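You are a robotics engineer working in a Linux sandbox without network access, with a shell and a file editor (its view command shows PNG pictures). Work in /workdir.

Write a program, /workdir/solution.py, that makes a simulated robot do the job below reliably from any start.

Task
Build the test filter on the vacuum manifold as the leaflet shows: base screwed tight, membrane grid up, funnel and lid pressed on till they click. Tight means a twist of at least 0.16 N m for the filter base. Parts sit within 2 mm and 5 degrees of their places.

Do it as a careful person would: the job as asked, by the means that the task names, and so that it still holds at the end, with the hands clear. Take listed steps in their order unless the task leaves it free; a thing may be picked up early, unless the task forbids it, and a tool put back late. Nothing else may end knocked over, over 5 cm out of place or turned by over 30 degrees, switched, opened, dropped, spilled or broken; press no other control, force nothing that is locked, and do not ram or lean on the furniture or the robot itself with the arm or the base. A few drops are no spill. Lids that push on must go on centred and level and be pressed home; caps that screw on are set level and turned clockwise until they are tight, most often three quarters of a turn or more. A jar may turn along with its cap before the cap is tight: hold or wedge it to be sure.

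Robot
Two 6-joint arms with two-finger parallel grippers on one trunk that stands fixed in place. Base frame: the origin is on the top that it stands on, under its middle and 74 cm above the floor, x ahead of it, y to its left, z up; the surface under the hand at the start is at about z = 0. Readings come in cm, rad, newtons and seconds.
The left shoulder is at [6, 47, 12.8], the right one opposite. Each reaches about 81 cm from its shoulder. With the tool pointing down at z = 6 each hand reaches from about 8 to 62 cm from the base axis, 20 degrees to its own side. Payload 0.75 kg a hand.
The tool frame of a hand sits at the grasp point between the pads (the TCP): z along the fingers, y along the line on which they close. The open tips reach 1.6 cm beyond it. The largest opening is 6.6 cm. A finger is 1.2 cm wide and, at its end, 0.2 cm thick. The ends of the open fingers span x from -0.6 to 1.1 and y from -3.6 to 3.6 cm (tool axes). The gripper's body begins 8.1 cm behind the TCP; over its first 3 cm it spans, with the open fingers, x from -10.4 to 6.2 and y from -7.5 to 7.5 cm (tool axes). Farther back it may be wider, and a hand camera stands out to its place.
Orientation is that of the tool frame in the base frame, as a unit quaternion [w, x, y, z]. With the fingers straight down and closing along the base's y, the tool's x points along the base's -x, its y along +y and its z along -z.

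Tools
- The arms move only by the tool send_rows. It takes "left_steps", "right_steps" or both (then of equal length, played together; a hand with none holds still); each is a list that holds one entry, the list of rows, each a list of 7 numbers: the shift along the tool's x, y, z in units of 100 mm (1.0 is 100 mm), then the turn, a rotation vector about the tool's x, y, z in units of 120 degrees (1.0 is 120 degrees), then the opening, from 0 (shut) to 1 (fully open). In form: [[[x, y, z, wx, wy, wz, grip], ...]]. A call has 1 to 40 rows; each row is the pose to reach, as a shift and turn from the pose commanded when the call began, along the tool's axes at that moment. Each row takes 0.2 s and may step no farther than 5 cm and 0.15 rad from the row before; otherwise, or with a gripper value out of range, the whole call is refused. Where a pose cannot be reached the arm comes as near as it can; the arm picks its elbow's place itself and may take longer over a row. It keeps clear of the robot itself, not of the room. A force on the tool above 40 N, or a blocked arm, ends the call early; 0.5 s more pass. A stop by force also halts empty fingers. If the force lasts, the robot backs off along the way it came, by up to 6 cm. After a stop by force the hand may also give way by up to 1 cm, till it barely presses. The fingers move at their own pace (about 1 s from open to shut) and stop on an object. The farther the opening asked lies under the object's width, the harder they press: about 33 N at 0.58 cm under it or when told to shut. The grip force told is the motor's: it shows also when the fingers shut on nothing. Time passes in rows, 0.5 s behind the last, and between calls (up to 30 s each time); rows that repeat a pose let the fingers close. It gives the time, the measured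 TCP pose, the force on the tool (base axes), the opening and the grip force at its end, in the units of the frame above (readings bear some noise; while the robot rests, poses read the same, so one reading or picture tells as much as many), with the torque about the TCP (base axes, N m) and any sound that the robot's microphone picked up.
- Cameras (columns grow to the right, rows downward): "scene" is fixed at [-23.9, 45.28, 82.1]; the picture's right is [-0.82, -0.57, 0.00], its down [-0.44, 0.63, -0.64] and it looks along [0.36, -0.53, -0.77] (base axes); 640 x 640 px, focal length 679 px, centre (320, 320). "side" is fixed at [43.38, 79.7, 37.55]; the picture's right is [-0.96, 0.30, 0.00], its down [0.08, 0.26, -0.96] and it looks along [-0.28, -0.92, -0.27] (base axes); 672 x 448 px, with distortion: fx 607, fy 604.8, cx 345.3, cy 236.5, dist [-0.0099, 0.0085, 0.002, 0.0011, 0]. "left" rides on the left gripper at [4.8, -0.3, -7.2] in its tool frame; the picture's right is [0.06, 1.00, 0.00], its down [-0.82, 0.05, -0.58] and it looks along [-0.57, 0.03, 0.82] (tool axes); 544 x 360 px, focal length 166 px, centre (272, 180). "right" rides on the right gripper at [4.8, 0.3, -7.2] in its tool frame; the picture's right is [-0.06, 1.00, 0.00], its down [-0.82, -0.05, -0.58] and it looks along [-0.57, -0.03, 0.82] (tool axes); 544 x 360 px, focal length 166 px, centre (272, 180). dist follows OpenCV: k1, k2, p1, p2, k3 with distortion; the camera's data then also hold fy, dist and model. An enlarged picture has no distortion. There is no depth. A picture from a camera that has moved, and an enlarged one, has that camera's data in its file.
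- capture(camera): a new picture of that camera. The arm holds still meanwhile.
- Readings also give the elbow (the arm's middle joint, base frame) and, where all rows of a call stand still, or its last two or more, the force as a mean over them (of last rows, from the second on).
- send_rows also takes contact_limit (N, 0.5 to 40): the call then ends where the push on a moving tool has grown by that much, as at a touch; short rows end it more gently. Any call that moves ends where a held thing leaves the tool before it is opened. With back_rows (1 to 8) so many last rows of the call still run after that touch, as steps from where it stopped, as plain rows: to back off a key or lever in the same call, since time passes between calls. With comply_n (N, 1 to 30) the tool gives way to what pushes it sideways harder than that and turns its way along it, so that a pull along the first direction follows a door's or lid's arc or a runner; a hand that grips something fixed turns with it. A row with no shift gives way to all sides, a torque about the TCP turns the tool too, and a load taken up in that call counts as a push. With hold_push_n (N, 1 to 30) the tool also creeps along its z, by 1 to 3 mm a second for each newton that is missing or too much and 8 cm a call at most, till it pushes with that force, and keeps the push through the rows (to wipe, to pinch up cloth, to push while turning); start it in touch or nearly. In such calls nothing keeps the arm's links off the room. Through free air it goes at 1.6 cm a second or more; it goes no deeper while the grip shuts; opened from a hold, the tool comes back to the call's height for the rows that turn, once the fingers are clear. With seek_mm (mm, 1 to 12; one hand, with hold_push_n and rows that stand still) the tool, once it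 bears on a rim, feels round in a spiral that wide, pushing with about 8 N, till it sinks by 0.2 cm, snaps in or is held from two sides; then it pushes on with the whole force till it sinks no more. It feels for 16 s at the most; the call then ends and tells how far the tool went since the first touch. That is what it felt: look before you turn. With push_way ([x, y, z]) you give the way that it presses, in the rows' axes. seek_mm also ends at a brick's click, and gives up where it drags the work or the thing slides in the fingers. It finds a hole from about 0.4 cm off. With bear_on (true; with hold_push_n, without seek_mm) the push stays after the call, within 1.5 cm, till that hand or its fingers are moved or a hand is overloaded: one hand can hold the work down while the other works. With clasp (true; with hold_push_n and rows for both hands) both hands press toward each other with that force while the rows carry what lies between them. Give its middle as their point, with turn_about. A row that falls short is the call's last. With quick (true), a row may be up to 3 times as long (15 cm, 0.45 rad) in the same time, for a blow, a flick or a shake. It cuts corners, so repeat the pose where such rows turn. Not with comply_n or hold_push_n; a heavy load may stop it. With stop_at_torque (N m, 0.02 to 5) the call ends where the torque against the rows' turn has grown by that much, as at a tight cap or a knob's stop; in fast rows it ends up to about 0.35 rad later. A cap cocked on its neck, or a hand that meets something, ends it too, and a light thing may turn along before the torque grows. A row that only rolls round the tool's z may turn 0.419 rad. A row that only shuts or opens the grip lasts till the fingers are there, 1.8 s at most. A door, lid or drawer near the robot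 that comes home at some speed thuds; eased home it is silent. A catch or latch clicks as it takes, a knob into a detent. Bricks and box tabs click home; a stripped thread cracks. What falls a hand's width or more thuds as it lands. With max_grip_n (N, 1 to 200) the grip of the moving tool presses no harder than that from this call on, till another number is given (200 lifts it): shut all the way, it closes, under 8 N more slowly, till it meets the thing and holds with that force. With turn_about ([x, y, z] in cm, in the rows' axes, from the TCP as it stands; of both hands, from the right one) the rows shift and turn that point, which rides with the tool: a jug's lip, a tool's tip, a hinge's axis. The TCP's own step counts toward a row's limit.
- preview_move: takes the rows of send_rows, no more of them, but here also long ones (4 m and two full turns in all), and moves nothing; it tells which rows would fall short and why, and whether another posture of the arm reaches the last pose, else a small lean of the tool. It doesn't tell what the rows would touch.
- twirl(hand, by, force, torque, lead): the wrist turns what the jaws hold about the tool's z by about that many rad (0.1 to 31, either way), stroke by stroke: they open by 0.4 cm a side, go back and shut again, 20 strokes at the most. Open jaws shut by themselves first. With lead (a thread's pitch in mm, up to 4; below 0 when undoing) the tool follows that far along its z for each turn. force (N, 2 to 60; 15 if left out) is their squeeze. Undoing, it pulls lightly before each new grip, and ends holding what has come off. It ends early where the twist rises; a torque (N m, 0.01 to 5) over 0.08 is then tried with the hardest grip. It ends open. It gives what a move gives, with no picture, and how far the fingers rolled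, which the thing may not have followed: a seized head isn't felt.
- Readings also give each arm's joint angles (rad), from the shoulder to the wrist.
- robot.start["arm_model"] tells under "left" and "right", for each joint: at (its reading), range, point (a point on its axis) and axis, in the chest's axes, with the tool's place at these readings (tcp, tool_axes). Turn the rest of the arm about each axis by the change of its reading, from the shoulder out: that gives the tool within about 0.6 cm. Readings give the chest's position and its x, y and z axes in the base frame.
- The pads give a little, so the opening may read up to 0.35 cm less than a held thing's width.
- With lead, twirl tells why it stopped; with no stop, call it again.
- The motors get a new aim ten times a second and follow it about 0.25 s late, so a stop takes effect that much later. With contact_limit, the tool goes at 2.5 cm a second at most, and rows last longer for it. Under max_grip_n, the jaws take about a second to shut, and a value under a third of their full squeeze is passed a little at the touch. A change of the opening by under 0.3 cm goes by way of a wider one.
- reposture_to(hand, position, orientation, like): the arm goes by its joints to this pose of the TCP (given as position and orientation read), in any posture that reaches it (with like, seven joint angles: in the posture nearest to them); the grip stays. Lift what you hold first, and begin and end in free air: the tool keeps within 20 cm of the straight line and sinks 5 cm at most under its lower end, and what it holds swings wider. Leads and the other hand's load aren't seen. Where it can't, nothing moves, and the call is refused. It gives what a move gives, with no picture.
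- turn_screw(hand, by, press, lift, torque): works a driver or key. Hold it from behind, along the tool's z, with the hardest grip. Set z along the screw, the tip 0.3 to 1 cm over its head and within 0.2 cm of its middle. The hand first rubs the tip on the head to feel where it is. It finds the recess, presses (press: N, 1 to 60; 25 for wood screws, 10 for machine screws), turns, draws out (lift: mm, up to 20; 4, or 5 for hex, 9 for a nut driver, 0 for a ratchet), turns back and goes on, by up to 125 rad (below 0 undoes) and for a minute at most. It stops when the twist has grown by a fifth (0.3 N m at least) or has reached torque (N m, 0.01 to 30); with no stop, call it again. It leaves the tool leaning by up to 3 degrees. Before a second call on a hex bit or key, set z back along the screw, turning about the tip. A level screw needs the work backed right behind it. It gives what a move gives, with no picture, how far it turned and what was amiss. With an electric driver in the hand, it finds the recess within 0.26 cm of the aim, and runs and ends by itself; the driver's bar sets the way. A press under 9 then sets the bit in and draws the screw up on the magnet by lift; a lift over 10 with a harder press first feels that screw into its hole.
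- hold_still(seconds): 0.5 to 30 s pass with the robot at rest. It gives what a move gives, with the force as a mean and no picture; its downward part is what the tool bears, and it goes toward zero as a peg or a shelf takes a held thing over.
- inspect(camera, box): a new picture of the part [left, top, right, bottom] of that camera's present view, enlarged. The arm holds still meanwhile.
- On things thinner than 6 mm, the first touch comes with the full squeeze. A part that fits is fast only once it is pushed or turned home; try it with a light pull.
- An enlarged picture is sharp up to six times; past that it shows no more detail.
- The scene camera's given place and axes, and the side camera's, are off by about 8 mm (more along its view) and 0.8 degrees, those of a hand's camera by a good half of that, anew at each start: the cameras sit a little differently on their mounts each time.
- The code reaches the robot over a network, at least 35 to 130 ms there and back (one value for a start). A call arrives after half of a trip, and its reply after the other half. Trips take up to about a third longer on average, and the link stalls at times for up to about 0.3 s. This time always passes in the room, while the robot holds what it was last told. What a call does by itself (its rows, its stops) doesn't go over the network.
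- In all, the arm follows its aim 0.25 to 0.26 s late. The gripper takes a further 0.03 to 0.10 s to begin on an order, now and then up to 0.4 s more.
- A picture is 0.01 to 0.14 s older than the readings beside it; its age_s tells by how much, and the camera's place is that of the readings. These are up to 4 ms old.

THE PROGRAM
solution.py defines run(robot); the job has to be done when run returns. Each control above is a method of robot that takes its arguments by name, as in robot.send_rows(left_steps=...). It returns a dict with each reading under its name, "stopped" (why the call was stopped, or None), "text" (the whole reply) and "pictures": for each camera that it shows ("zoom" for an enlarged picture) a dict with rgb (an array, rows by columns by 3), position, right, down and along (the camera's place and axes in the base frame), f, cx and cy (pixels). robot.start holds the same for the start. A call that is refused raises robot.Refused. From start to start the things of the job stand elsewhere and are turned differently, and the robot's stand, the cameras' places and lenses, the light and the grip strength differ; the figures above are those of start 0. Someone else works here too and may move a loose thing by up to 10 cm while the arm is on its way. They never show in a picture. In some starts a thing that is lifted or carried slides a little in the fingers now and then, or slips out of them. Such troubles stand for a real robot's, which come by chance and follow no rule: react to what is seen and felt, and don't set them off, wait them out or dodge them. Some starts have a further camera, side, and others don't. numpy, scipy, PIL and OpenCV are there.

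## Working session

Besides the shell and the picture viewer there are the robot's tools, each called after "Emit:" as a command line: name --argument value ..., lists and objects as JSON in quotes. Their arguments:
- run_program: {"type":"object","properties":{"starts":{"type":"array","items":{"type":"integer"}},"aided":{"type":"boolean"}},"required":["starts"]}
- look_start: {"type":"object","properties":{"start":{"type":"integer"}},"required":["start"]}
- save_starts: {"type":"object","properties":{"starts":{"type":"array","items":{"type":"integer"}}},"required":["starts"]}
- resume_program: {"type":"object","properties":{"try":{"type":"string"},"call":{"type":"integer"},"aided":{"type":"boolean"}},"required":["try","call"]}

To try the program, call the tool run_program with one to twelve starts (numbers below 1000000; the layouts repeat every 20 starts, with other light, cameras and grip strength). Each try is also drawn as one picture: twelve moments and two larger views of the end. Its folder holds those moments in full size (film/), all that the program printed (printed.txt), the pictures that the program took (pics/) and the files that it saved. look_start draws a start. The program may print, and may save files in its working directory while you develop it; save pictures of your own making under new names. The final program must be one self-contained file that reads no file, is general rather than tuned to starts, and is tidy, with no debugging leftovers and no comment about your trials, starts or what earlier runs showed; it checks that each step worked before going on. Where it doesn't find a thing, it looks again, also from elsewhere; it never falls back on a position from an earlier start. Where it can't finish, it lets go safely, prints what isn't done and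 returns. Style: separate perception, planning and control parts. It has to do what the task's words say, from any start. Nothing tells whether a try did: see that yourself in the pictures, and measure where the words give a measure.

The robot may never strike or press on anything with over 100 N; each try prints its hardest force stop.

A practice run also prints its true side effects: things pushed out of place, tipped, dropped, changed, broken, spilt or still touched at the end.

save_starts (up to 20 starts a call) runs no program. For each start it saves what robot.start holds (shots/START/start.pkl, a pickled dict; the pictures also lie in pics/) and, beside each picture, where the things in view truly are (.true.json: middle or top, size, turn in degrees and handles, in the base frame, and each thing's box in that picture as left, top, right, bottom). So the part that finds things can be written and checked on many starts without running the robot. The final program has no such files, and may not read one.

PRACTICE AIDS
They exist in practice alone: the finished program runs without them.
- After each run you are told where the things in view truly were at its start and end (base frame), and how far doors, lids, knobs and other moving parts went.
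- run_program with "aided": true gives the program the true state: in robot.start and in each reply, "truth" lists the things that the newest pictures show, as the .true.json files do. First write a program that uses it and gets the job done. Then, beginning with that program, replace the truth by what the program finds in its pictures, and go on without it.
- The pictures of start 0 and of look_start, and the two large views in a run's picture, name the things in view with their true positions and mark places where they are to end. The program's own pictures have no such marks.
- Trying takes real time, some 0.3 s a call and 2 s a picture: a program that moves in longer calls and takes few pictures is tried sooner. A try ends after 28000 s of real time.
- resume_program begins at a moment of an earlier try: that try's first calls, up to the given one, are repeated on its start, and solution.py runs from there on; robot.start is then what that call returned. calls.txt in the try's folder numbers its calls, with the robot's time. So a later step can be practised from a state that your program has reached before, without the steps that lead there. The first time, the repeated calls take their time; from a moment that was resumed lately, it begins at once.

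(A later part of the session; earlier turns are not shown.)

View /workdir/tmp/m.png

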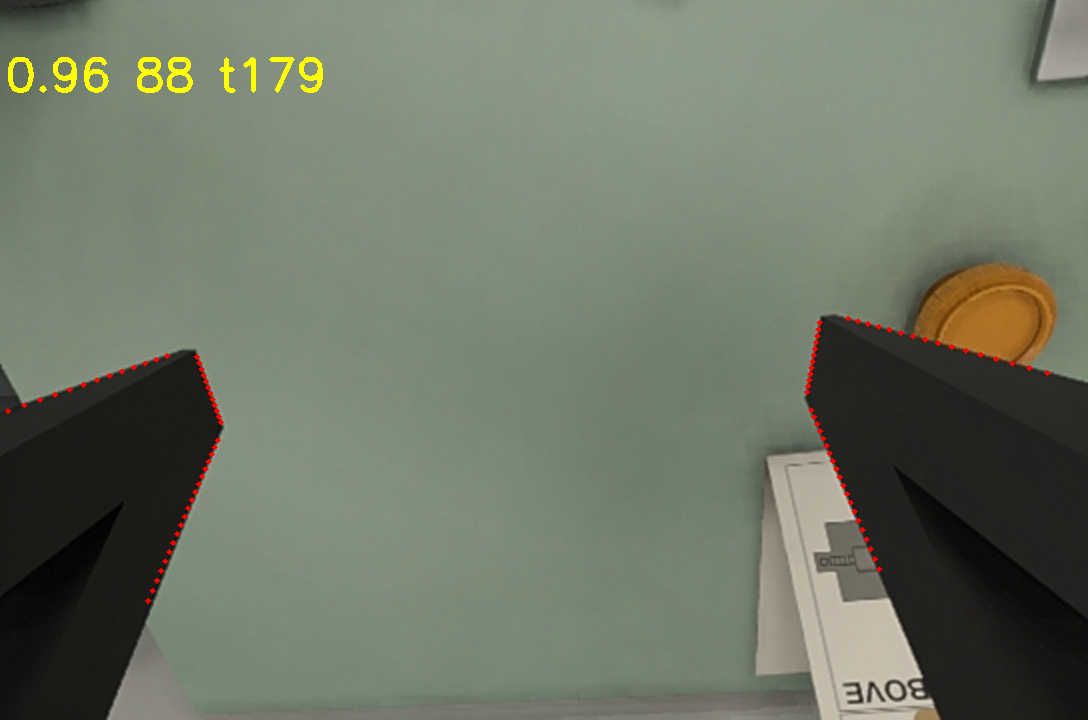

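Emit:
run_program --starts '[111,109,122,123,124,125,126,127,128,130,133,134]' --aided true

```text
start 111: the program ran to its end; ended at 534 s after 579 calls; force stops 0; side effects: none; picture: runs/030_start111/film.png
truly, at the start (base frame, cm): support disc middle [2.9, 24.9, 0.5], turned -144.0 degrees; membrane ring middle [15.5, -18.4, 0.5], turned -47.0 degrees; filter base middle [33.1, -4.1, 1.8], turned 162.0 degrees; filter funnel middle [3.4, 12.0, 3.8], turned 160.0 degrees; vented lid middle [17.8, 36.9, 1.3], turned 104.0 degrees; leaflet middle [50.1, 8.3, 13.3], turned -88.0 degrees
truly, at the end (base frame, cm): support disc middle [18.0, 5.0, 11.2], turned -43.0 degrees; membrane ring middle [18.0, 5.0, 11.6], turned 8.0 degrees; filter base middle [18.0, 5.0, 9.3], turned -124.0 degrees; filter funnel middle [18.0, 5.0, 14.5], turned -133.0 degrees; vented lid middle [18.0, 5.0, 18.8], turned 151.0 degrees
The filter is built.

start 109: the program ran to its end; ended at 816 s after 892 calls; force stops 0; side effects: none; picture: runs/030_start109/film.png
truly, at the start (base frame, cm): support disc middle [9.4, -5.5, 0.5], turned -36.0 degrees; membrane ring middle [10.2, -17.2, 0.5], turned 62.0 degrees; filter base middle [2.4, -29.6, 1.8], turned -68.0 degrees; filter funnel middle [16.0, 29.9, 3.8], turned 58.0 degrees; vented lid middle [9.9, 5.3, 1.3], turned -101.0 degrees; leaflet middle [42.8, -15.9, 13.3], turned -90.0 degrees
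truly, at the end (base frame, cm): support disc middle [18.0, -5.0, 11.2], turned -51.0 degrees; membrane ring middle [18.0, -5.0, 11.6], turned -20.0 degrees; filter base middle [18.0, -5.0, 9.3], turned -168.0 degrees; filter funnel middle [18.0, -5.0, 14.5], turned -10.0 degrees; vented lid middle [18.0, -5.0, 18.8], turned 143.0 degrees; leaflet middle [42.8, -15.9, 13.3], turned -90.0 degrees
support disc: the left arm has no clear route
The filter is built.

start 122: the program ran to its end; ended at 658 s after 748 calls; force stops 0; side effects: none; picture: runs/030_start122/film.png
truly, at the start (base frame, cm): support disc middle [20.0, 6.1, 0.5], turned 104.0 degrees; membrane ring middle [8.5, 22.5, 0.5], turned 56.0 degrees; filter base middle [17.5, 21.3, 1.8], turned 28.0 degrees; filter funnel middle [7.7, -12.4, 3.8], turned -51.0 degrees; vented lid middle [22.4, -9.0, 1.3], turned 22.0 degrees
truly, at the end (base frame, cm): support disc middle [12.0, 5.0, 11.2], turned -140.0 degrees; membrane ring middle [12.0, 5.0, 11.6], turned 95.0 degrees; filter base middle [12.0, 5.0, 9.3], turned 34.0 degrees; filter funnel middle [12.0, 5.0, 14.5], turned -9.0 degrees; vented lid middle [12.0, 5.0, 18.8], turned 97.0 degrees
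The filter is built.

start 123: the program ran to its end; ended at 624 s after 655 calls; force stops 0; side effects: none; picture: runs/030_start123/film.png
truly, at the start (base frame, cm): support disc middle [30.8, 11.8, 0.5], turned 0.0 degrees; membrane ring middle [12.6, -25.7, 0.5], turned 63.0 degrees; filter base middle [29.6, -10.3, 1.8], turned -116.0 degrees; filter funnel middle [9.5, 32.3, 3.8], turned 40.0 degrees; vented lid middle [0.6, 20.4, 1.3], turned -17.0 degrees; leaflet middle [48.9, -1.4, 13.3], turned -89.0 degrees
truly, at the end (base frame, cm): support disc middle [18.0, 5.0, 11.2], turned 54.0 degrees; membrane ring middle [18.0, 5.0, 11.6], turned 113.0 degrees; filter base middle [18.0, 5.0, 9.3], turned -43.0 degrees; filter funnel middle [18.0, 5.0, 14.5], turned 117.0 degrees; vented lid middle [18.0, 5.0, 18.8], turned 86.0 degrees
support disc: stopped in row 7 (left hand): the held thing left the tool; the commanded pose is now the measured one
The filter is built.

start 124: the program ran to its end; ended at 525 s after 585 calls; force stops 0; side effects: none; picture: runs/030_start124/film.png
truly, at the start (base frame, cm): support disc middle [24.1, 39.6, 0.5], turned -73.0 degrees; membrane ring middle [5.7, -9.3, 0.5], turned 128.0 degrees; filter base middle [20.1, -17.1, 1.8], turned -146.0 degrees; filter funnel middle [9.1, 12.6, 3.8], turned 50.0 degrees; vented lid middle [16.2, 28.8, 1.3], turned 50.0 degrees
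truly, at the end (base frame, cm): support disc middle [18.0, 5.0, 11.2], turned -53.0 degrees; membrane ring middle [18.0, 5.0, 11.6], turned -126.0 degrees; filter base middle [18.0, 5.0, 9.3], turned 160.0 degrees; filter funnel middle [18.0, 5.0, 14.5], turned 136.0 degrees; vented lid middle [18.0, 5.0, 18.8], turned 114.0 degrees
The filter is built.

start 125: the program ran to its end; ended at 764 s after 855 calls; force stops 0; side effects: none; picture: runs/030_start125/film.png
truly, at the start (base frame, cm): support disc middle [1.5, 8.7, 0.5], turned -96.0 degrees; membrane ring middle [25.8, -7.9, 0.5], turned -130.0 degrees; filter base middle [15.4, -15.4, 1.8], turned 73.0 degrees; filter funnel middle [3.7, -11.6, 3.8], turned -136.0 degrees; vented lid middle [24.7, 19.8, 1.3], turned 10.0 degrees; leaflet middle [47.2, -4.0, 13.3], turned -96.0 degrees
truly, at the end (base frame, cm): support disc middle [18.0, 5.0, 11.2], turned -35.0 degrees; membrane ring middle [18.0, 5.0, 11.6], turned -169.0 degrees; filter base middle [18.0, 5.0, 9.3], turned 127.0 degrees; filter funnel middle [18.0, 5.0, 14.5], turned -86.0 degrees; vented lid middle [18.0, 5.0, 18.8], turned 67.0 degrees
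membrane ring: it is not seen clearly
The filter is built.

start 126: the program ran to its end; ended at 618 s after 716 calls; force stops 0; side effects: none; picture: runs/030_start126/film.png
truly, at the start (base frame, cm): support disc middle [7.4, 10.0, 0.5], turned -177.0 degrees; membrane ring middle [11.3, -23.1, 0.5], turned -93.0 degrees; filter base middle [10.8, -7.4, 1.8], turned 85.0 degrees; filter funnel middle [15.4, 16.0, 3.8], turned -48.0 degrees; vented lid middle [35.7, 10.1, 1.3], turned 85.0 degrees; leaflet middle [43.6, -18.9, 13.3], turned -91.0 degrees
truly, at the end (base frame, cm): support disc middle [18.0, -5.0, 11.2], turned 108.0 degrees; membrane ring middle [18.0, -5.0, 11.6], turned 173.0 degrees; filter base middle [18.0, -5.0, 9.3], turned 98.0 degrees; filter funnel middle [18.0, -5.0, 14.5], turned -143.0 degrees; vented lid middle [18.0, -5.0, 18.8], turned -92.0 degrees; leaflet middle [43.6, -18.9, 13.3], turned -91.0 degrees
The filter is built.

start 127: the program ran to its end; ended at 668 s after 737 calls; force stops 0; side effects: none; picture: runs/030_start127/film.png
truly, at the start (base frame, cm): support disc middle [15.5, -33.2, 0.5], turned 70.0 degrees; membrane ring middle [30.1, 22.3, 0.5], turned 76.0 degrees; filter base middle [20.6, 4.8, 1.8], turned 36.0 degrees; filter funnel middle [28.2, -21.6, 3.8], turned -65.0 degrees; vented lid middle [30.2, -8.8, 1.3], turned 12.0 degrees
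truly, at the end (base frame, cm): support disc middle [12.0, 5.0, 11.2], turned 168.0 degrees; membrane ring middle [12.0, 5.0, 11.6], turned 122.0 degrees; filter base middle [12.0, 5.0, 9.3], turned 38.0 degrees; filter funnel middle [12.0, 5.0, 14.5], turned 19.0 degrees; vented lid middle [12.0, 5.0, 18.8], turned 99.0 degrees
filter base: it is not seen clearly
The filter is built.

start 128: the program ran to its end; ended at 58 s after 82 calls; force stops 0; side effects: none; picture: runs/030_start128/film.png
truly, at the start (base frame, cm): support disc middle [7.1, -10.0, 0.5], turned 51.0 degrees; membrane ring middle [18.5, -21.1, 0.5], turned 75.0 degrees; filter base middle [29.5, -31.5, 1.8], turned -149.0 degrees; filter funnel middle [22.0, 22.3, 3.8], turned 17.0 degrees; vented lid middle [9.5, 14.9, 1.3], turned -28.0 degrees; leaflet middle [39.1, 2.0, 13.3], turned -88.0 degrees
truly, at the end (base frame, cm): support disc middle [7.1, -10.0, 0.5], turned 51.0 degrees; membrane ring middle [18.5, -21.1, 0.5], turned 75.0 degrees; filter base middle [29.5, -31.5, 1.8], turned -149.0 degrees; filter funnel middle [22.0, 22.3, 3.8], turned 17.0 degrees; vented lid middle [9.5, 14.9, 1.3], turned -28.0 degrees
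filter base: neither arm gets at it
filter base: neither arm gets at it
filter base: neither arm gets at it
filter base: neither arm gets at it
filter base: neither arm gets at it
filter base: neither arm gets at it
filter base: neither arm gets at it
filter base: neither arm gets at it
filter base: neither arm gets at it
Stopped: the filter base could not be fitted.
Not done: filter base, support disc, membrane ring, filter funnel, vented lid.

start 130: the program ran to its end; ended at 762 s after 891 calls; force stops 0; side effects: none; picture: runs/030_start130/film.png
truly, at the start (base frame, cm): support disc middle [33.7, 19.5, 0.5], turned -33.0 degrees; membrane ring middle [9.7, -0.1, 0.5], turned 153.0 degrees; filter base middle [3.1, -20.1, 1.8], turned 33.0 degrees; filter funnel middle [20.8, 19.4, 3.8], turned -125.0 degrees; vented lid middle [10.7, 18.4, 1.3], turned 45.0 degrees; leaflet middle [38.5, -11.5, 13.3], turned -104.0 degrees
truly, at the end (base frame, cm): support disc middle [18.0, -5.0, 11.2], turned 152.0 degrees; membrane ring middle [18.0, -5.1, 11.6], turned 9.0 degrees; filter base middle [18.0, -5.0, 9.3], turned -61.0 degrees; filter funnel middle [18.0, -5.0, 14.5], turned 122.0 degrees; vented lid middle [18.0, -5.0, 18.8], turned -60.0 degrees; leaflet middle [38.5, -11.5, 13.3], turned -104.0 degrees
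The filter is built.

start 133: the program ran to its end; ended at 445 s after 470 calls; force stops 0; side effects: none; picture: runs/030_start133/film.png
truly, at the start (base frame, cm): support disc middle [7.8, 7.1, 0.5], turned 143.0 degrees; membrane ring middle [28.8, 4.2, 0.5], turned -121.0 degrees; filter base middle [14.0, -9.1, 1.8], turned -40.0 degrees; filter funnel middle [26.6, 22.9, 3.8], turned -30.0 degrees; vented lid middle [19.3, 41.7, 1.3], turned -4.0 degrees; leaflet middle [46.4, -2.0, 13.3], turned -96.0 degrees
truly, at the end (base frame, cm): support disc middle [18.0, 5.0, 11.2], turned -36.0 degrees; membrane ring middle [18.0, 5.0, 11.6], turned -75.0 degrees; filter base middle [18.0, 5.0, 9.3], turned 59.0 degrees; filter funnel middle [18.0, 5.0, 14.5], turned 10.0 degrees; vented lid middle [18.0, 5.0, 18.8], turned 18.0 degrees
The filter is built.

start 134: the program ran to its end; ended at 556 s after 626 calls; force stops 0; side effects: none; picture: runs/030_start134/film.png
truly, at the start (base frame, cm): support disc middle [10.3, 6.3, 0.5], turned 103.0 degrees; membrane ring middle [18.9, -41.1, 0.5], turned -3.0 degrees; filter base middle [25.1, -23.9, 1.8], turned -106.0 degrees; filter funnel middle [11.9, 24.0, 3.8], turned -71.0 degrees; vented lid middle [22.7, 10.4, 1.3], turned -148.0 degrees; leaflet middle [46.3, -11.5, 13.3], turned -87.0 degrees
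truly, at the end (base frame, cm): support disc middle [18.0, -5.0, 11.2], turned 17.0 degrees; membrane ring middle [18.1, -5.0, 11.6], turned -33.0 degrees; filter base middle [18.0, -5.0, 9.3], turned -155.0 degrees; filter funnel middle [18.0, -5.0, 14.5], turned -121.0 degrees; vented lid middle [18.0, -5.0, 18.8], turned -162.0 degrees; leaflet middle [46.3, -11.5, 13.3], turned -87.0 degrees
membrane ring: stopped in row 13 (right hand): the held thing left the tool; the commanded pose is now the measured one
The filter is built.
```

```bash
cd /workdir; ls; wc -l src/*.py; cat mk.sh; cat runs/030_start128/log.txt | head -60 | cut -c1-220
```

```text
__pycache__
build.sh
bundle.py
core.py
dev.py
ed.py
exp1.py
exp2.py
exp3.py
exp4.py
exp5.py
exp6.py
exp7.py
exp8.py
hooks.py
hough.py
lg
lib.py
log.txt
mk.sh
mont.py
pics
runs
shots
solution.py
src
start0
t_any.py
t_axis.py
t_bias.py
t_cal.py
t_circ.py
t_coarse.py
t_col.py
t_err.py
t_eval.py
t_fall.py
t_fing.py
t_jnt.py
t_lay.py
t_nip.py
t_parts.py
t_pic.py
t_plate.py
t_plot.py
t_relay.py
t_relay2.py
t_rims.py
t_search.py
t_stack.py
t_truth.py
tmp
   99 src/a_base.py
   73 src/b_shapes.py
  180 src/c_view.py
  251 src/d_fit.py
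  241 src/e_plan.py
  211 src/f_arm.py
  481 src/g_job.py
 1536 total
#!/bin/bash
cd /workdir; cat src/[a-y]_*.py > core.py; cat core.py "$@" > solution.py; python3 -m py_compile solution.py
[1] CALL    ['left hand out of reach, approached as far as the arm can: row 1 (row 1: joint 5 at its end (1 is at the shoulder); short'] [27.86, 1.43, 25.65] [2.3, -4.5, 0.4] [0.17, -0.02, 0.03] 6.6
[2]       . l 10 [20.95, 29.59, 30.24] [4.0, -4.7, 5.9] [-0.14, -0.16, 0.07] 6.6
[4]    f001_calibrate_prepare sup 1.00 n 96 pos [20.95 29.68 30.05] d [ 0.01 -0.   -0.16] tilt [147.7 101.9] 
[5]       . l 5 [20.85, 42.42, 30.03] [5.3, -2.6, 4.2] [0.0, -0.2, 0.07] 6.6
[6]       . r 2 [30.12, -24.72, 28.29] [1.7, -0.3, -4.5] [0.18, -0.14, 0.03] 6.62
[7]       . r 4 [20.91, -29.48, 30.63] [5.9, 3.7, 4.9] [0.11, -0.21, 0.0] 6.62
[9]    f002_calibrate_prepare sup 1.00 n 96 pos [ 20.75 -29.34  31.18] d [-0.04  0.18  0.6 ] tilt [-120.   132.9] 
[10]       . r 5 [20.95, -42.29, 30.02] [5.4, 2.2, 5.5] [0.02, -0.26, -0.03] 6.62
[13]       . r 13 [14.72, -8.32, 21.39] [1.0, 1.8, 3.4] [-0.18, 0.09, 0.03] 6.62
[15]    f003_manifold_prepare sup 1.00 n 128 pos [19.31 -5.48 -0.22] d [ 0.31 -0.08 -0.22] tilt [-0.9 -2.3] 
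[17]    f004_disc_identify sup 0.93 n 69 pos [  8.36 -10.28  -0.41] d [-0.09 -0.18 -0.41] tilt [ 0.7 -0.6] T[7.1, -10.0] z0.0 tilt0 yaw51.0
[18]    f005_ring_identify sup 0.13 n 20 pos [  8.33 -10.02  -0.01] d [-0.12  0.08 -0.01] tilt [-0. -0.] T[18.5, -21.1] z0.0 tilt0 yaw75.0
[19]    f006_ring_identify sup 0.93 n 146 pos [ 19.53 -21.53   0.08] d [-0.12  0.12  0.08] tilt [-2.  -1.7] T[18.5, -21.1] z0.0 tilt0 yaw75.0
[20]    f007_funnel_identify sup 0.62 n 135 pos [23.69 21.61 -0.5 ] d [ 0.54  0.56 -0.5 ] tilt [-0.9 -1.9] T[22.0, 22.3] z0.0 tilt0 yaw17.0
[21]    f008_lid_identify sup 0.93 n 128 pos [11.15 14.63 -0.93] d [-0.1   0.93 -0.93] tilt [-0.5 -1.5] T[9.5, 14.9] z0.0 tilt0 yaw-28.0
[21] seen right False 6 {'disc': [8.4, -10.3], 'ring': [19.5, -21.5], 'funnel': [23.7, 21.6], 'lid': [11.2, 14.6]}
[23]    f009_base_identify sup 0.88 n 154 pos [ 31.04 -30.51  -0.64] d [ 0.54  0.59 -0.64] tilt [-0.8  0.8] T[29.5, -31.5] z0.0 tilt0 yaw-149.0
[24]    f010_disc_identify sup 0.23 n 17 pos [ 16.16 -11.56  -0.02] d [-0.34 -0.41 -0.02] tilt [-0.2 -0.1] T[7.1, -10.0] z0.0 tilt0 yaw51.0
[25]    f011_ring_identify sup 0.99 n 156 pos [ 20.03 -20.37  -0.6 ] d [ 0.38  0.23 -0.6 ] tilt [-0.7  0.8] T[18.5, -21.1] z0.0 tilt0 yaw75.0
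[26]    f012_funnel_identify sup 0.44 n 94 pos [23.01 22.56 -1.15] d [ 0.91  1.86 -1.15] tilt [-1.1  1.1] T[22.0, 22.3] z0.0 tilt0 yaw17.0
[26] seen scene True 5 {'disc': [8.4, -10.3], 'ring': [20.0, -20.4], 'funnel': [23.7, 21.6], 'lid': [11.2, 14.6], 'base': [31.0, -30.5]}
[26] SITE [18.45 -5.13] [19.31 -5.48] shift [4.65 3.07]
[26] ===== filter base T[29.5, -31.5] z0.0 tilt0 yaw-149.0
[28]    f013_base_identify sup 0.89 n 155 pos [ 31.03 -30.51  -0.64] d [ 0.53  0.59 -0.64] tilt [-0.8  0.8] T[29.5, -31.5] z0.0 tilt0 yaw-149.0
[29]    f014_disc_identify sup 0.23 n 17 pos [ 16.13 -11.6    0.01] d [-0.37 -0.45  0.01] tilt [-0.4 -0. ] T[7.1, -10.0] z0.0 tilt0 yaw51.0
[30]    f015_ring_identify sup 0.99 n 156 pos [ 20.03 -20.37  -0.6 ] d [ 0.38  0.23 -0.6 ] tilt [-0.7  0.8] T[18.5, -21.1] z0.0 tilt0 yaw75.0
[31]    f016_funnel_identify sup 0.60 n 128 pos [23.6  23.45 -1.85] d [ 1.5   2.4  -1.85] tilt [-0.4  0.6] T[22.0, 22.3] z0.0 tilt0 yaw17.0
[31] seen scene True 5 {'disc': [8.4, -10.3], 'ring': [20.0, -20.4], 'funnel': [23.6, 23.4], 'lid': [11.2, 14.6], 'base': [31.0, -30.5]}
[32]       . r 3 [14.66, -8.37, 21.03] [0.1, -0.5, 1.7] [-0.14, 0.07, -0.01] 6.62
[32] over right [ 31.03 -30.51  -0.64] None 0 calls
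[32] !!! install neither arm gets at it
[32] recover
[32] ===== filter base T[29.5, -31.5] z0.0 tilt0 yaw-149.0
[34]    f017_base_identify sup 0.87 n 153 pos [ 31.02 -30.52  -0.62] d [ 1.22  1.63 -0.62] tilt [-0.8  0.8] T[29.5, -31.5] z0.0 tilt0 yaw-149.0
[35]    f018_disc_identify sup 0.23 n 17 pos [ 16.16 -11.56  -0.02] d [-0.34 -0.41 -0.02] tilt [-0.2 -0.1] T[7.1, -10.0] z0.0 tilt0 yaw51.0
[36]    f019_ring_identify sup 1.00 n 157 pos [ 20.03 -20.37  -0.6 ] d [ 0.38  0.23 -0.6 ] tilt [-0.7  0.8] T[18.5, -21.1] z0.0 tilt0 yaw75.0
[37]    f020_funnel_identify sup 0.61 n 129 pos [23.59 23.45 -1.84] d [ 1.49  2.75 -1.84] tilt [-0.4  0.7] T[22.0, 22.3] z0.0 tilt0 yaw17.0
[37] seen scene True 5 {'disc': [8.4, -10.3], 'ring': [20.0, -20.4], 'funnel': [23.6, 23.5], 'lid': [11.2, 14.6], 'base': [31.0, -30.5]}
[38]       . r 3 [14.68, -8.36, 20.97] [0.8, -1.7, 1.0] [-0.14, 0.06, 0.02] 6.62
[38] over right [ 31.02 -30.52  -0.62] None 0 calls
[38] !!! install neither arm gets at it
[38] recover
[38] ===== filter base T[29.5, -31.5] z0.0 tilt0 yaw-149.0
[40]    f021_base_identify sup 0.87 n 153 pos [ 31.02 -30.53  -0.62] d [ 1.22  1.62 -0.62] tilt [-0.8  0.8] T[29.5, -31.5] z0.0 tilt0 yaw-149.0
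[41]    f022_disc_identify sup 0.22 n 16 pos [ 16.17 -11.56  -0.02] d [-0.33 -0.41 -0.02] tilt [-0.3 -0.1] T[7.1, -10.0] z0.0 tilt0 yaw51.0
[42]    f023_ring_identify sup 0.99 n 156 pos [ 20.03 -20.37  -0.6 ] d [ 0.38  0.23 -0.6 ] tilt [-0.7  0.8] T[18.5, -21.1] z0.0 tilt0 yaw75.0
[43]    f024_funnel_identify sup 0.57 n 122 pos [23.59 23.44 -1.84] d [ 1.49  2.39 -1.84] tilt [-0.4  0.8] T[22.0, 22.3] z0.0 tilt0 yaw17.0
[43] seen scene True 5 {'disc': [8.4, -10.3], 'ring': [20.0, -20.4], 'funnel': [23.6, 23.4], 'lid': [11.2, 14.6], 'base': [31.0, -30.5]}
[44]       . r 3 [14.67, -8.35, 20.93] [-0.1, -1.9, 0.7] [-0.05, 0.06, 0.02] 6.62
[44] over right [ 31.02 -30.53  -0.62] None 0 calls
[44] !!! install neither arm gets at it
[44] recover
[44] ===== filter base T[29.5, -31.5] z0.0 tilt0 yaw-149.0
[46]    f025_base_identify sup 0.89 n 155 pos [ 31.02 -30.52  -0.63] d [ 1.57  1.28 -0.63] tilt [-0.8  0.8] T[29.5, -31.5] z0.0 tilt0 yaw-149.0
[47]    f026_disc_identify sup 0.22 n 16 pos [ 16.16 -11.53  -0.02] d [-0.34 -0.38 -0.02] tilt [ 0.1 -0.1] T[7.1, -10.0] z0.0 tilt0 yaw51.0
[48]    f027_ring_identify sup 1.00 n 157 pos [ 20.02 -20.37  -0.59] d [ 0.37  0.23 -0.59] tilt [-0.7  0.8] T[18.5, -21.1] z0.0 tilt0 yaw75.0
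[49]    f028_funnel_identify sup 0.60 n 127 pos [23.59 23.48 -1.86] d [ 1.49  2.43 -1.86] tilt [-0.3  0.9] T[22.0, 22.3] z0.0 tilt0 yaw17.0
[49] seen scene True 5 {'disc': [8.4, -10.3], 'ring': [20.0, -20.4], 'funnel': [23.6, 23.5], 'lid': [11.2, 14.6], 'base': [31.0, -30.5]}
[50]       . r 3 [14.64, -8.35, 20.88] [-0.6, -1.7, 0.7] [-0.05, 0.05, 0.02] 6.62
[50] over right [ 31.02 -30.52  -0.63] None 0 calls
```

```bash
cd /workdir; cat src/a_base.py src/b_shapes.py src/c_view.py
```

```text
"""Builds the test filter on the vacuum manifold.

The parts are found in the scene camera, then measured, held and guided with the hand
cameras: the outlines of the known shapes are fitted to enlarged pictures, so that the held
part and its seat are both known in the frame of the fingers, whatever the arm's own errors.

Lengths are in cm and angles in rad. A pose is a 4 x 4 matrix.
"""
import re
from dataclasses import dataclass, replace

import cv2
import numpy as np
from scipy.ndimage import gaussian_filter1d, maximum_filter
from scipy.spatial.transform import Rotation

# ======================================================================================
# Geometry
# ======================================================================================

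UP = np.array([0.0, 0.0, 1.0])
FINGERS_DOWN = np.diag([-1.0, 1.0, -1.0])


def make_pose(position=(0, 0, 0), rotation=np.eye(3)):
    pose = np.eye(4)
    pose[:3, :3], pose[:3, 3] = rotation, position
    return pose


def inverse(pose):
    return make_pose(-pose[:3, :3].T @ pose[:3, 3], pose[:3, :3].T)


def apply(pose, points):
    return np.asarray(points) @ pose[:3, :3].T + pose[:3, 3]


def turn(vector):
    return Rotation.from_rotvec(vector).as_matrix()


def turn_vector(rotation):
    return Rotation.from_matrix(rotation).as_rotvec()


def turn_between(a, b):
    """The smallest rotation vector that takes the unit vector a to b."""
    normal = np.cross(a, b)
    size = np.linalg.norm(normal)
    return normal * np.arctan2(size, a @ b) / max(size, 1e-12)


def offset(start, end):
    """The shift and the rotation vector from one pose to another."""
    return np.r_[end[:3, 3] - start[:3, 3], turn_vector(end[:3, :3] @ start[:3, :3].T)]


def upright(position, yaw=0.0):
    return make_pose(position, turn(UP * yaw))


def pointing_down(position, yaw):
    return make_pose(position, turn(UP * yaw) @ FINGERS_DOWN)


def levelled(pose, height):
    """Where a thing stands upright on the bench that seems to lean, as seen by a hand at that height.

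    An arm misreads its tilt, so all that it sees is turned about the hand.
    """
    return upright((pose[:3, 3] + pose[:3, 2] * (height - pose[2, 3])) * (1, 1, 0), yaw_of(pose))


def yaw_of(pose):
    """The heading of a thing that stands upright or of a tool that points down."""
    return np.arctan2(-pose[0, 1], pose[1, 1])


def aside(pose, other):
    """How far apart two poses are, seen from above."""
    return np.hypot(*(pose[:2, 3] - other[:2, 3]))


def tilt_of(pose):
    """How far a thing is tipped from upright."""
    return np.arccos(np.clip(pose[2, 2], -1, 1))


def lean(pose):
    """How far the tool leans from pointing down."""
    return np.pi - tilt_of(pose)


def ramp(values, low, high):
    """0 at low, 1 at high, and level beyond both."""
    return np.clip((values - low) / (high - low), 0.0, 1.0)


# ======================================================================================
# The things of the job
# ======================================================================================


@dataclass(frozen=True)
class Rim:
    """A circular edge of a round part, and how it shows in a picture."""
    radius: float
    height: float
    side: str          # the stretch that shows: "near", "far", or all of it from "under" the part
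    channel: str       # the colour channel that steps across it
    inside: int        # +1 where that channel is higher inside the circle, else -1
    outline: bool = False


@dataclass(frozen=True)
class Part:
    name: str
    colour: str
    radius: float
    band: tuple        # the heights between which the part is that wide
    height: float
    grip: tuple        # its width where it is gripped, and the height of the fingertips there
    seat: float        # the height of its foot above the bench, once it is in place
    entry: float       # how far it sinks to there from where it first can touch
    lead: float        # how much of that way it is led, before it is let go or pushed
    rims: tuple        # what shows of it from above
    drums: tuple = ()  # its shape from any side, as cylinders: radius, from, to, colour channel
    marks: tuple = ()  # rims that tell its ends apart from the side or from below
    lies: tuple = ()   # the tilts, in degrees, at which it comes to rest when it has fallen over


BASE = Part("filter base", "orange", 2.88, (2.1, 3.2), 3.6, (5.7, 1.05), 7.5, 1.45, 0.45, (
    Rim(2.91, 3.15, "far", "orange", 1, True), Rim(2.9, 2.14, "near", "orange", 1, True),
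    Rim(2.46, 3.57, "far", "orange", 1, True), Rim(2.44, 3.6, "near", "light", 1),
    Rim(2.125, 3.43, "far", "light", -1)),
    ((1.8, 0.0, 2.14, "orange"), (2.9, 2.14, 3.15, "orange"), (2.46, 3.15, 3.57, "orange")),
    (Rim(0.95, 0.0, "under", "light", 1),), (65, 180))
DISC = Part("support disc", "steel", 2.1, (0.1, 0.9), 1.0, (4.2, 0.48), 10.72, 0.4, 0.25, (
    Rim(2.09, 0.9, "far", "dull", 1, True), Rim(2.09, 0.9, "near", "plain", 1, True)))
RING = Part("membrane ring", "green", 2.44, (0.0, 1.0), 1.0, (4.9, 0.3), 11.1, 0.65, 0.45, (
    Rim(2.425, 1.0, "far", "green", 1, True), Rim(2.425, 0.0, "near", "green", 1, True),
    Rim(2.13, 1.0, "near", "green", -1), Rim(2.13, 0.88, "far", "light", 1)))
FUNNEL = Part("filter funnel", "clear", 2.87, (0.0, 7.5), 7.5, (5.7, 4.4), 10.7, 1.4, 0.45, (
    Rim(2.89, 7.45, "far", "cool", 1, True), Rim(2.875, 1.3, "near", "cool", 1, True),
    Rim(2.16, 1.5, "far", "light", -1), Rim(2.555, 1.8, "far", "light", 1)),
    ((2.87, 0.0, 1.3, "grey"), (2.88, 1.3, 7.45, "cool")), (Rim(2.875, 1.3, "near", "cool", 1),), (90, 180))
LID = Part("vented lid", "blue", 2.95, (0.7, 1.05), 2.6, (1.8, 1.55), 17.55, 0.7, 0.36, (
    Rim(2.9, 1.0, "far", "blue", 1, True), Rim(2.9, 0.7, "near", "blue", 1, True),
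    Rim(0.9, 2.45, "far", "blue", -1), Rim(0.9, 1.1, "near", "blue", -1)))
PARTS = (BASE, DISC, RING, FUNNEL, LID)
CAPPED = replace(LID, grip=(FUNNEL.grip[0], FUNNEL.seat + FUNNEL.grip[1] - LID.seat))   # held by the funnel under it

PLATE = np.array([8.44, 4.96, 0.8])     # the manifold's plate: half length, half width, top
NIPPLE = 9.0                            # the top of its nipple
TAB = np.array([10.75, 1.2, 0.2])       # the lugs at its ends
EASEL = np.array([9.65, 21.0, 26.5])    # the leaflet's easel: half depth, half width, top


# One finger in the tool frame, with y counted from its pad: the corners of its tip's outline
# as the hand camera sees it, and its whole body.
FINGERTIP = np.array([(1.24, 0.86, -0.9), (0.62, 0.14, 1.6), (0.62, 0, 1.6), (-0.38, 0, 1.6), (-0.78, 0, -0.9)])
FINGER = np.vstack([FINGERTIP, [(2.25, 1.9, -4.5), (-1.75, 0, -4.5), (1.95, 0, -4.5), (-1.75, 1.9, -4.5)]])

OPENING = 6.6                           # of the open fingers
TIP = 1.6                               # how far they reach beyond the TCP


def stack_top(built):
    return built[-1].seat + built[-1].height if built else NIPPLE


# ======================================================================================
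# Perception: pictures and colours
# ======================================================================================


def log_colours(rgb):
    """Per pixel: log(red / green), log(blue / green) and log(green)."""
    logs = np.log(cv2.GaussianBlur(rgb.astype(np.float32), (0, 0), 0.7) + 4.0)
    return np.dstack([logs[..., 0] - logs[..., 1], logs[..., 2] - logs[..., 1], logs[..., 1]])


def bench_colour(rgb):
    """The pale green of the bench in a picture; other colours are judged against it."""
    colours = log_colours(rgb).reshape(-1, 3)
    red, blue, light = colours.T
    usable = (abs(red - blue) < 0.3) & (light > 3.9) & (red + blue > -0.45)
    greenest = np.percentile((red + blue)[usable], 4)
    return np.median(colours[usable & (red + blue < greenest + 0.06)], axis=0)


def camera_pose(picture):
    axes = np.column_stack([picture["right"], picture["down"], picture["along"]])
    return make_pose(picture["position"], Rotation.from_matrix(axes).as_matrix())


def zoom_box(pixels, size):
    """The smallest box of the picture's own shape that holds these pixels."""
    low, high = np.clip([pixels.min(0), pixels.max(0)], 0, size)
    half = size * max(*((high - low) / size), 1 / 6) / 2
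    middle = np.clip((low + high) / 2, half, size - half)
    return [int(round(edge)) for edge in (*(middle - half), *(middle + half))]


class View:
    """A picture, the pose of its camera, and the colour maps drawn from it."""

    def __init__(self, picture, bench, camera=None):
        self.rgb = picture["rgb"]
        self.camera = camera_pose(picture) if camera is None else camera
        self.focal = picture["f"]
        self.centre = np.array([picture["cx"], picture["cy"]]) - 0.5
        self.size = np.array(self.rgb.shape[1::-1])
        red, blue, light = np.moveaxis(log_colours(self.rgb) - bench.astype(np.float32), 2, 0)
        grey, warm = red + blue, red - blue
        bench_pixels = (abs(grey) < 0.05) & (abs(warm) < 0.1) & (light > -0.8)
        if bench_pixels.mean() > 0.05:
            light = light - np.median(light[bench_pixels])
        lit = ramp(light, -1.05, -0.8)
        # Edge channels, scaled so that a clean edge is a step of about 1. Of several, any may show the edge.
        greyness, warmth = np.clip(grey, -0.1, 0.3) / 0.2, np.clip(warm, 0.05, 0.8) / 0.6
        self.channels = {
            "light": [np.exp(light) / 0.3], "dark": [np.clip(-light, 0.2, 1.4) / 0.8],
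            "grey": [greyness], "cool": [np.clip(-warm, -0.025, 0.14) / 0.07],
            "green": [np.clip(-red, -0.1, 0.45) / 0.3], "orange": [warmth],
            "blue": [np.clip(-warm, 0, 0.9) / 0.7], "plain": [greyness, -warmth],
            "dull": [greyness, -warmth, -np.clip(light, -1, 0.3) / 0.5]}
        # Classes, from 0 to 1.
        self.classes = {
            "bench": ramp(abs(grey), 0.1, 0.05) * ramp(abs(warm), 0.2, 0.12) * ramp(light, -1.4, -1.1),
            "orange": ramp(warm, 0.25, 0.45), "blue": ramp(red, -0.05, -0.15) * ramp(blue, 0.2, 0.35),
            "green": ramp(grey, -0.12, -0.3), "lit": lit,
            "steel": ramp(grey, 0.1, 0.16) * ramp(abs(warm), 0.13, 0.08) * lit,
            "clear": ramp(grey, 0.04, 0.08) * ramp(grey, 0.24, 0.18) * ramp(warm, 0.02, -0.02)
            * ramp(warm, -0.2, -0.14) * lit,
            "paper": ramp(grey, 0.1, 0.15) * ramp(warm, 0.05, 0.1) * ramp(warm, 0.35, 0.25) * lit}

    def project(self, points):
        local = apply(inverse(self.camera), points)
        return self.centre + self.focal * local[..., :2] / np.maximum(local[..., 2:], 1e-3)

    def lift(self, pixel, height):
        """The point at that height which a pixel shows."""
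        ray = self.camera[:3, :3] @ np.r_[(pixel - self.centre) / self.focal, 1.0]
        return self.camera[:3, 3] + ray * (height - self.camera[2, 3]) / ray[2]

    def shows(self, pixels, margin=0):
        return np.all((pixels >= margin) & (pixels <= self.size - 1 - margin), axis=-1)

    @staticmethod
    def sample(image, pixels, outside=0.0):
        flat = np.clip(pixels, -1e4, 1e4).reshape(-1, 2).astype(np.float32)
        padded = np.pad(flat, ((0, -len(flat) % 1024), (0, 0))).reshape(-1, 1024, 2)
        values = cv2.remap(image.astype(np.float32), padded, None, cv2.INTER_LINEAR, borderValue=outside)
        return values.ravel()[:len(flat)].reshape(pixels.shape[:-1])

    def share(self, name, points, outside=0.0):
        """How far each of these points of the room shows the named class."""
        return self.sample(self.classes[name], self.project(points), outside)


# ======================================================================================
# Perception: searching the bench
# ======================================================================================


def grid(low, high, step):
    xs, ys = (np.arange(a, b + 1e-6, step) for a, b in zip(low, high))
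    return np.stack([*np.meshgrid(xs, ys, indexing="ij"), np.zeros((len(xs), len(ys)))], axis=-1)


def silhouette(part, spots, eye, grow):
    """Points along the outline that the part has from the eye at each spot, grown outward."""
    toward = eye - spots
    heading = np.arctan2(toward[..., 1], toward[..., 0])[..., None]
    reach = np.linalg.norm(toward[..., :2], axis=-1, keepdims=True)
    near = np.arccos(np.minimum(part.radius / np.maximum(reach, 1e-3), 1.0))
    around = np.linspace(-np.pi, np.pi, 20, endpoint=False) + 0 * heading
    heights = np.where(abs(around) < near, *part.band)
    if part is FUNNEL:
        flank = np.tile(np.linspace(*part.band, 6)[1:-1], 2) + 0 * heading
        around = np.concatenate([around, near * np.repeat([-1, 1], 4)], axis=-1)
        heights = np.concatenate([heights, flank], axis=-1)
    radius = part.radius + grow
    offsets = [radius * np.cos(heading + around), radius * np.sin(heading + around), heights]
    return spots[..., None, :] + np.stack(offsets, axis=-1)


def rate_spots(view, part, spots):
    """How much each spot looks like the part's place: its colour within, the bench around."""
    eye = view.camera[:3, 3]
    inset = {RING: 0.2, FUNNEL: 0.5}.get(part, 0.35)
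    edge = view.share(part.colour, silhouette(part, spots, eye, -inset))
    around = view.share("bench", silhouette(part, spots, eye, 0.55))
    core = silhouette(part, spots, eye, -1.1)
    filling = 1 - view.share("bench", core) if part is RING else view.share(part.colour, core)
    return (edge * around).mean(-1) * (0.3 + 0.7 * edge.mean(-1)) * filling.mean(-1)


def search_part(view, part, spots, free, floor):
    """The free spots of a grid where the part may be, the likeliest first."""
    scores = np.zeros(free.shape)
    scores[free] = rate_spots(view, part, spots[free])
    found = (scores == maximum_filter(scores, 13)) & (scores > floor)
    return spots[found][np.argsort(-scores[found])]


def rectangle(half_length, half_width, height, count):
    along, across = np.linspace(-1, 1, 2 * count), np.linspace(-1, 1, count)
    points = [(half_length * a, half_width * s, height) for a in along for s in (-1, 1)]
    return np.array(points + [(half_length * s, half_width * a, height) for a in across for s in (-1, 1)])


def search_shape(score, low, high, yaws, step):
    """The best (score, pose) of an upright shape over a region: a coarse pass, then a fine one."""
    for _ in range(2):
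        spots = grid(low, high, step)
        scores = np.array([score(lambda points: spots[..., None, :] + points @ turn(UP * yaw).T)
                           for yaw in yaws])
        k, i, j = np.unravel_index(scores.argmax(), scores.shape)
        best = scores.max(), upright(spots[i, j], yaws[k])
        low, high = spots[i, j, :2] - 1.5 * step, spots[i, j, :2] + 1.5 * step
        yaws, step = yaws[k] + np.linspace(-1, 1, 9) * (yaws[1] - yaws[0]), step / 4
    return best


def search_manifold(view):
    inner = rectangle(PLATE[0] - 0.7, PLATE[1] - 0.7, PLATE[2], 6)
    outer = rectangle(PLATE[0] + 0.9, PLATE[1] + 0.9, PLATE[2] / 2, 6)

    def score(placed):
        steel = view.share("steel", placed(inner))
        return (steel * view.share("bench", placed(outer))).mean(-1) * steel.mean(-1)
    return search_shape(score, (6, -20), (32, 20), np.radians(np.arange(0, 180, 6)), 0.8)[1]


def search_easel(view):
    """The easel's pose; its x axis points from the foot of the leaflet toward its back."""
    def face(rises, sides):
        return np.array([(EASEL[0] * (1.9 * r - 1), EASEL[1] * s, EASEL[2] * r) for r in rises for s in sides])
    inner = face((0.04, 0.2, 0.5, 0.9), np.linspace(-0.95, 0.95, 9))
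    before = np.array([(-EASEL[0] - 1.2, EASEL[1] * s, 0) for s in np.linspace(-1, 1, 9)])
    outer = np.vstack([before, face((0.02, 0.08), (-1.06, 1.06))])

    def score(placed):
        return view.share("paper", placed(inner), 0.5).mean(-1) * view.share("bench", placed(outer), 0.4).mean(-1)
    yaws = np.radians(np.arange(-30, 31, 5))
    return max(search_shape(score, (25, -40), (65, 40), yaws, 1.5),
               search_shape(score, (-45, -40), (-5, 40), yaws + np.pi, 1.5), key=lambda found: found[0])[1]
```

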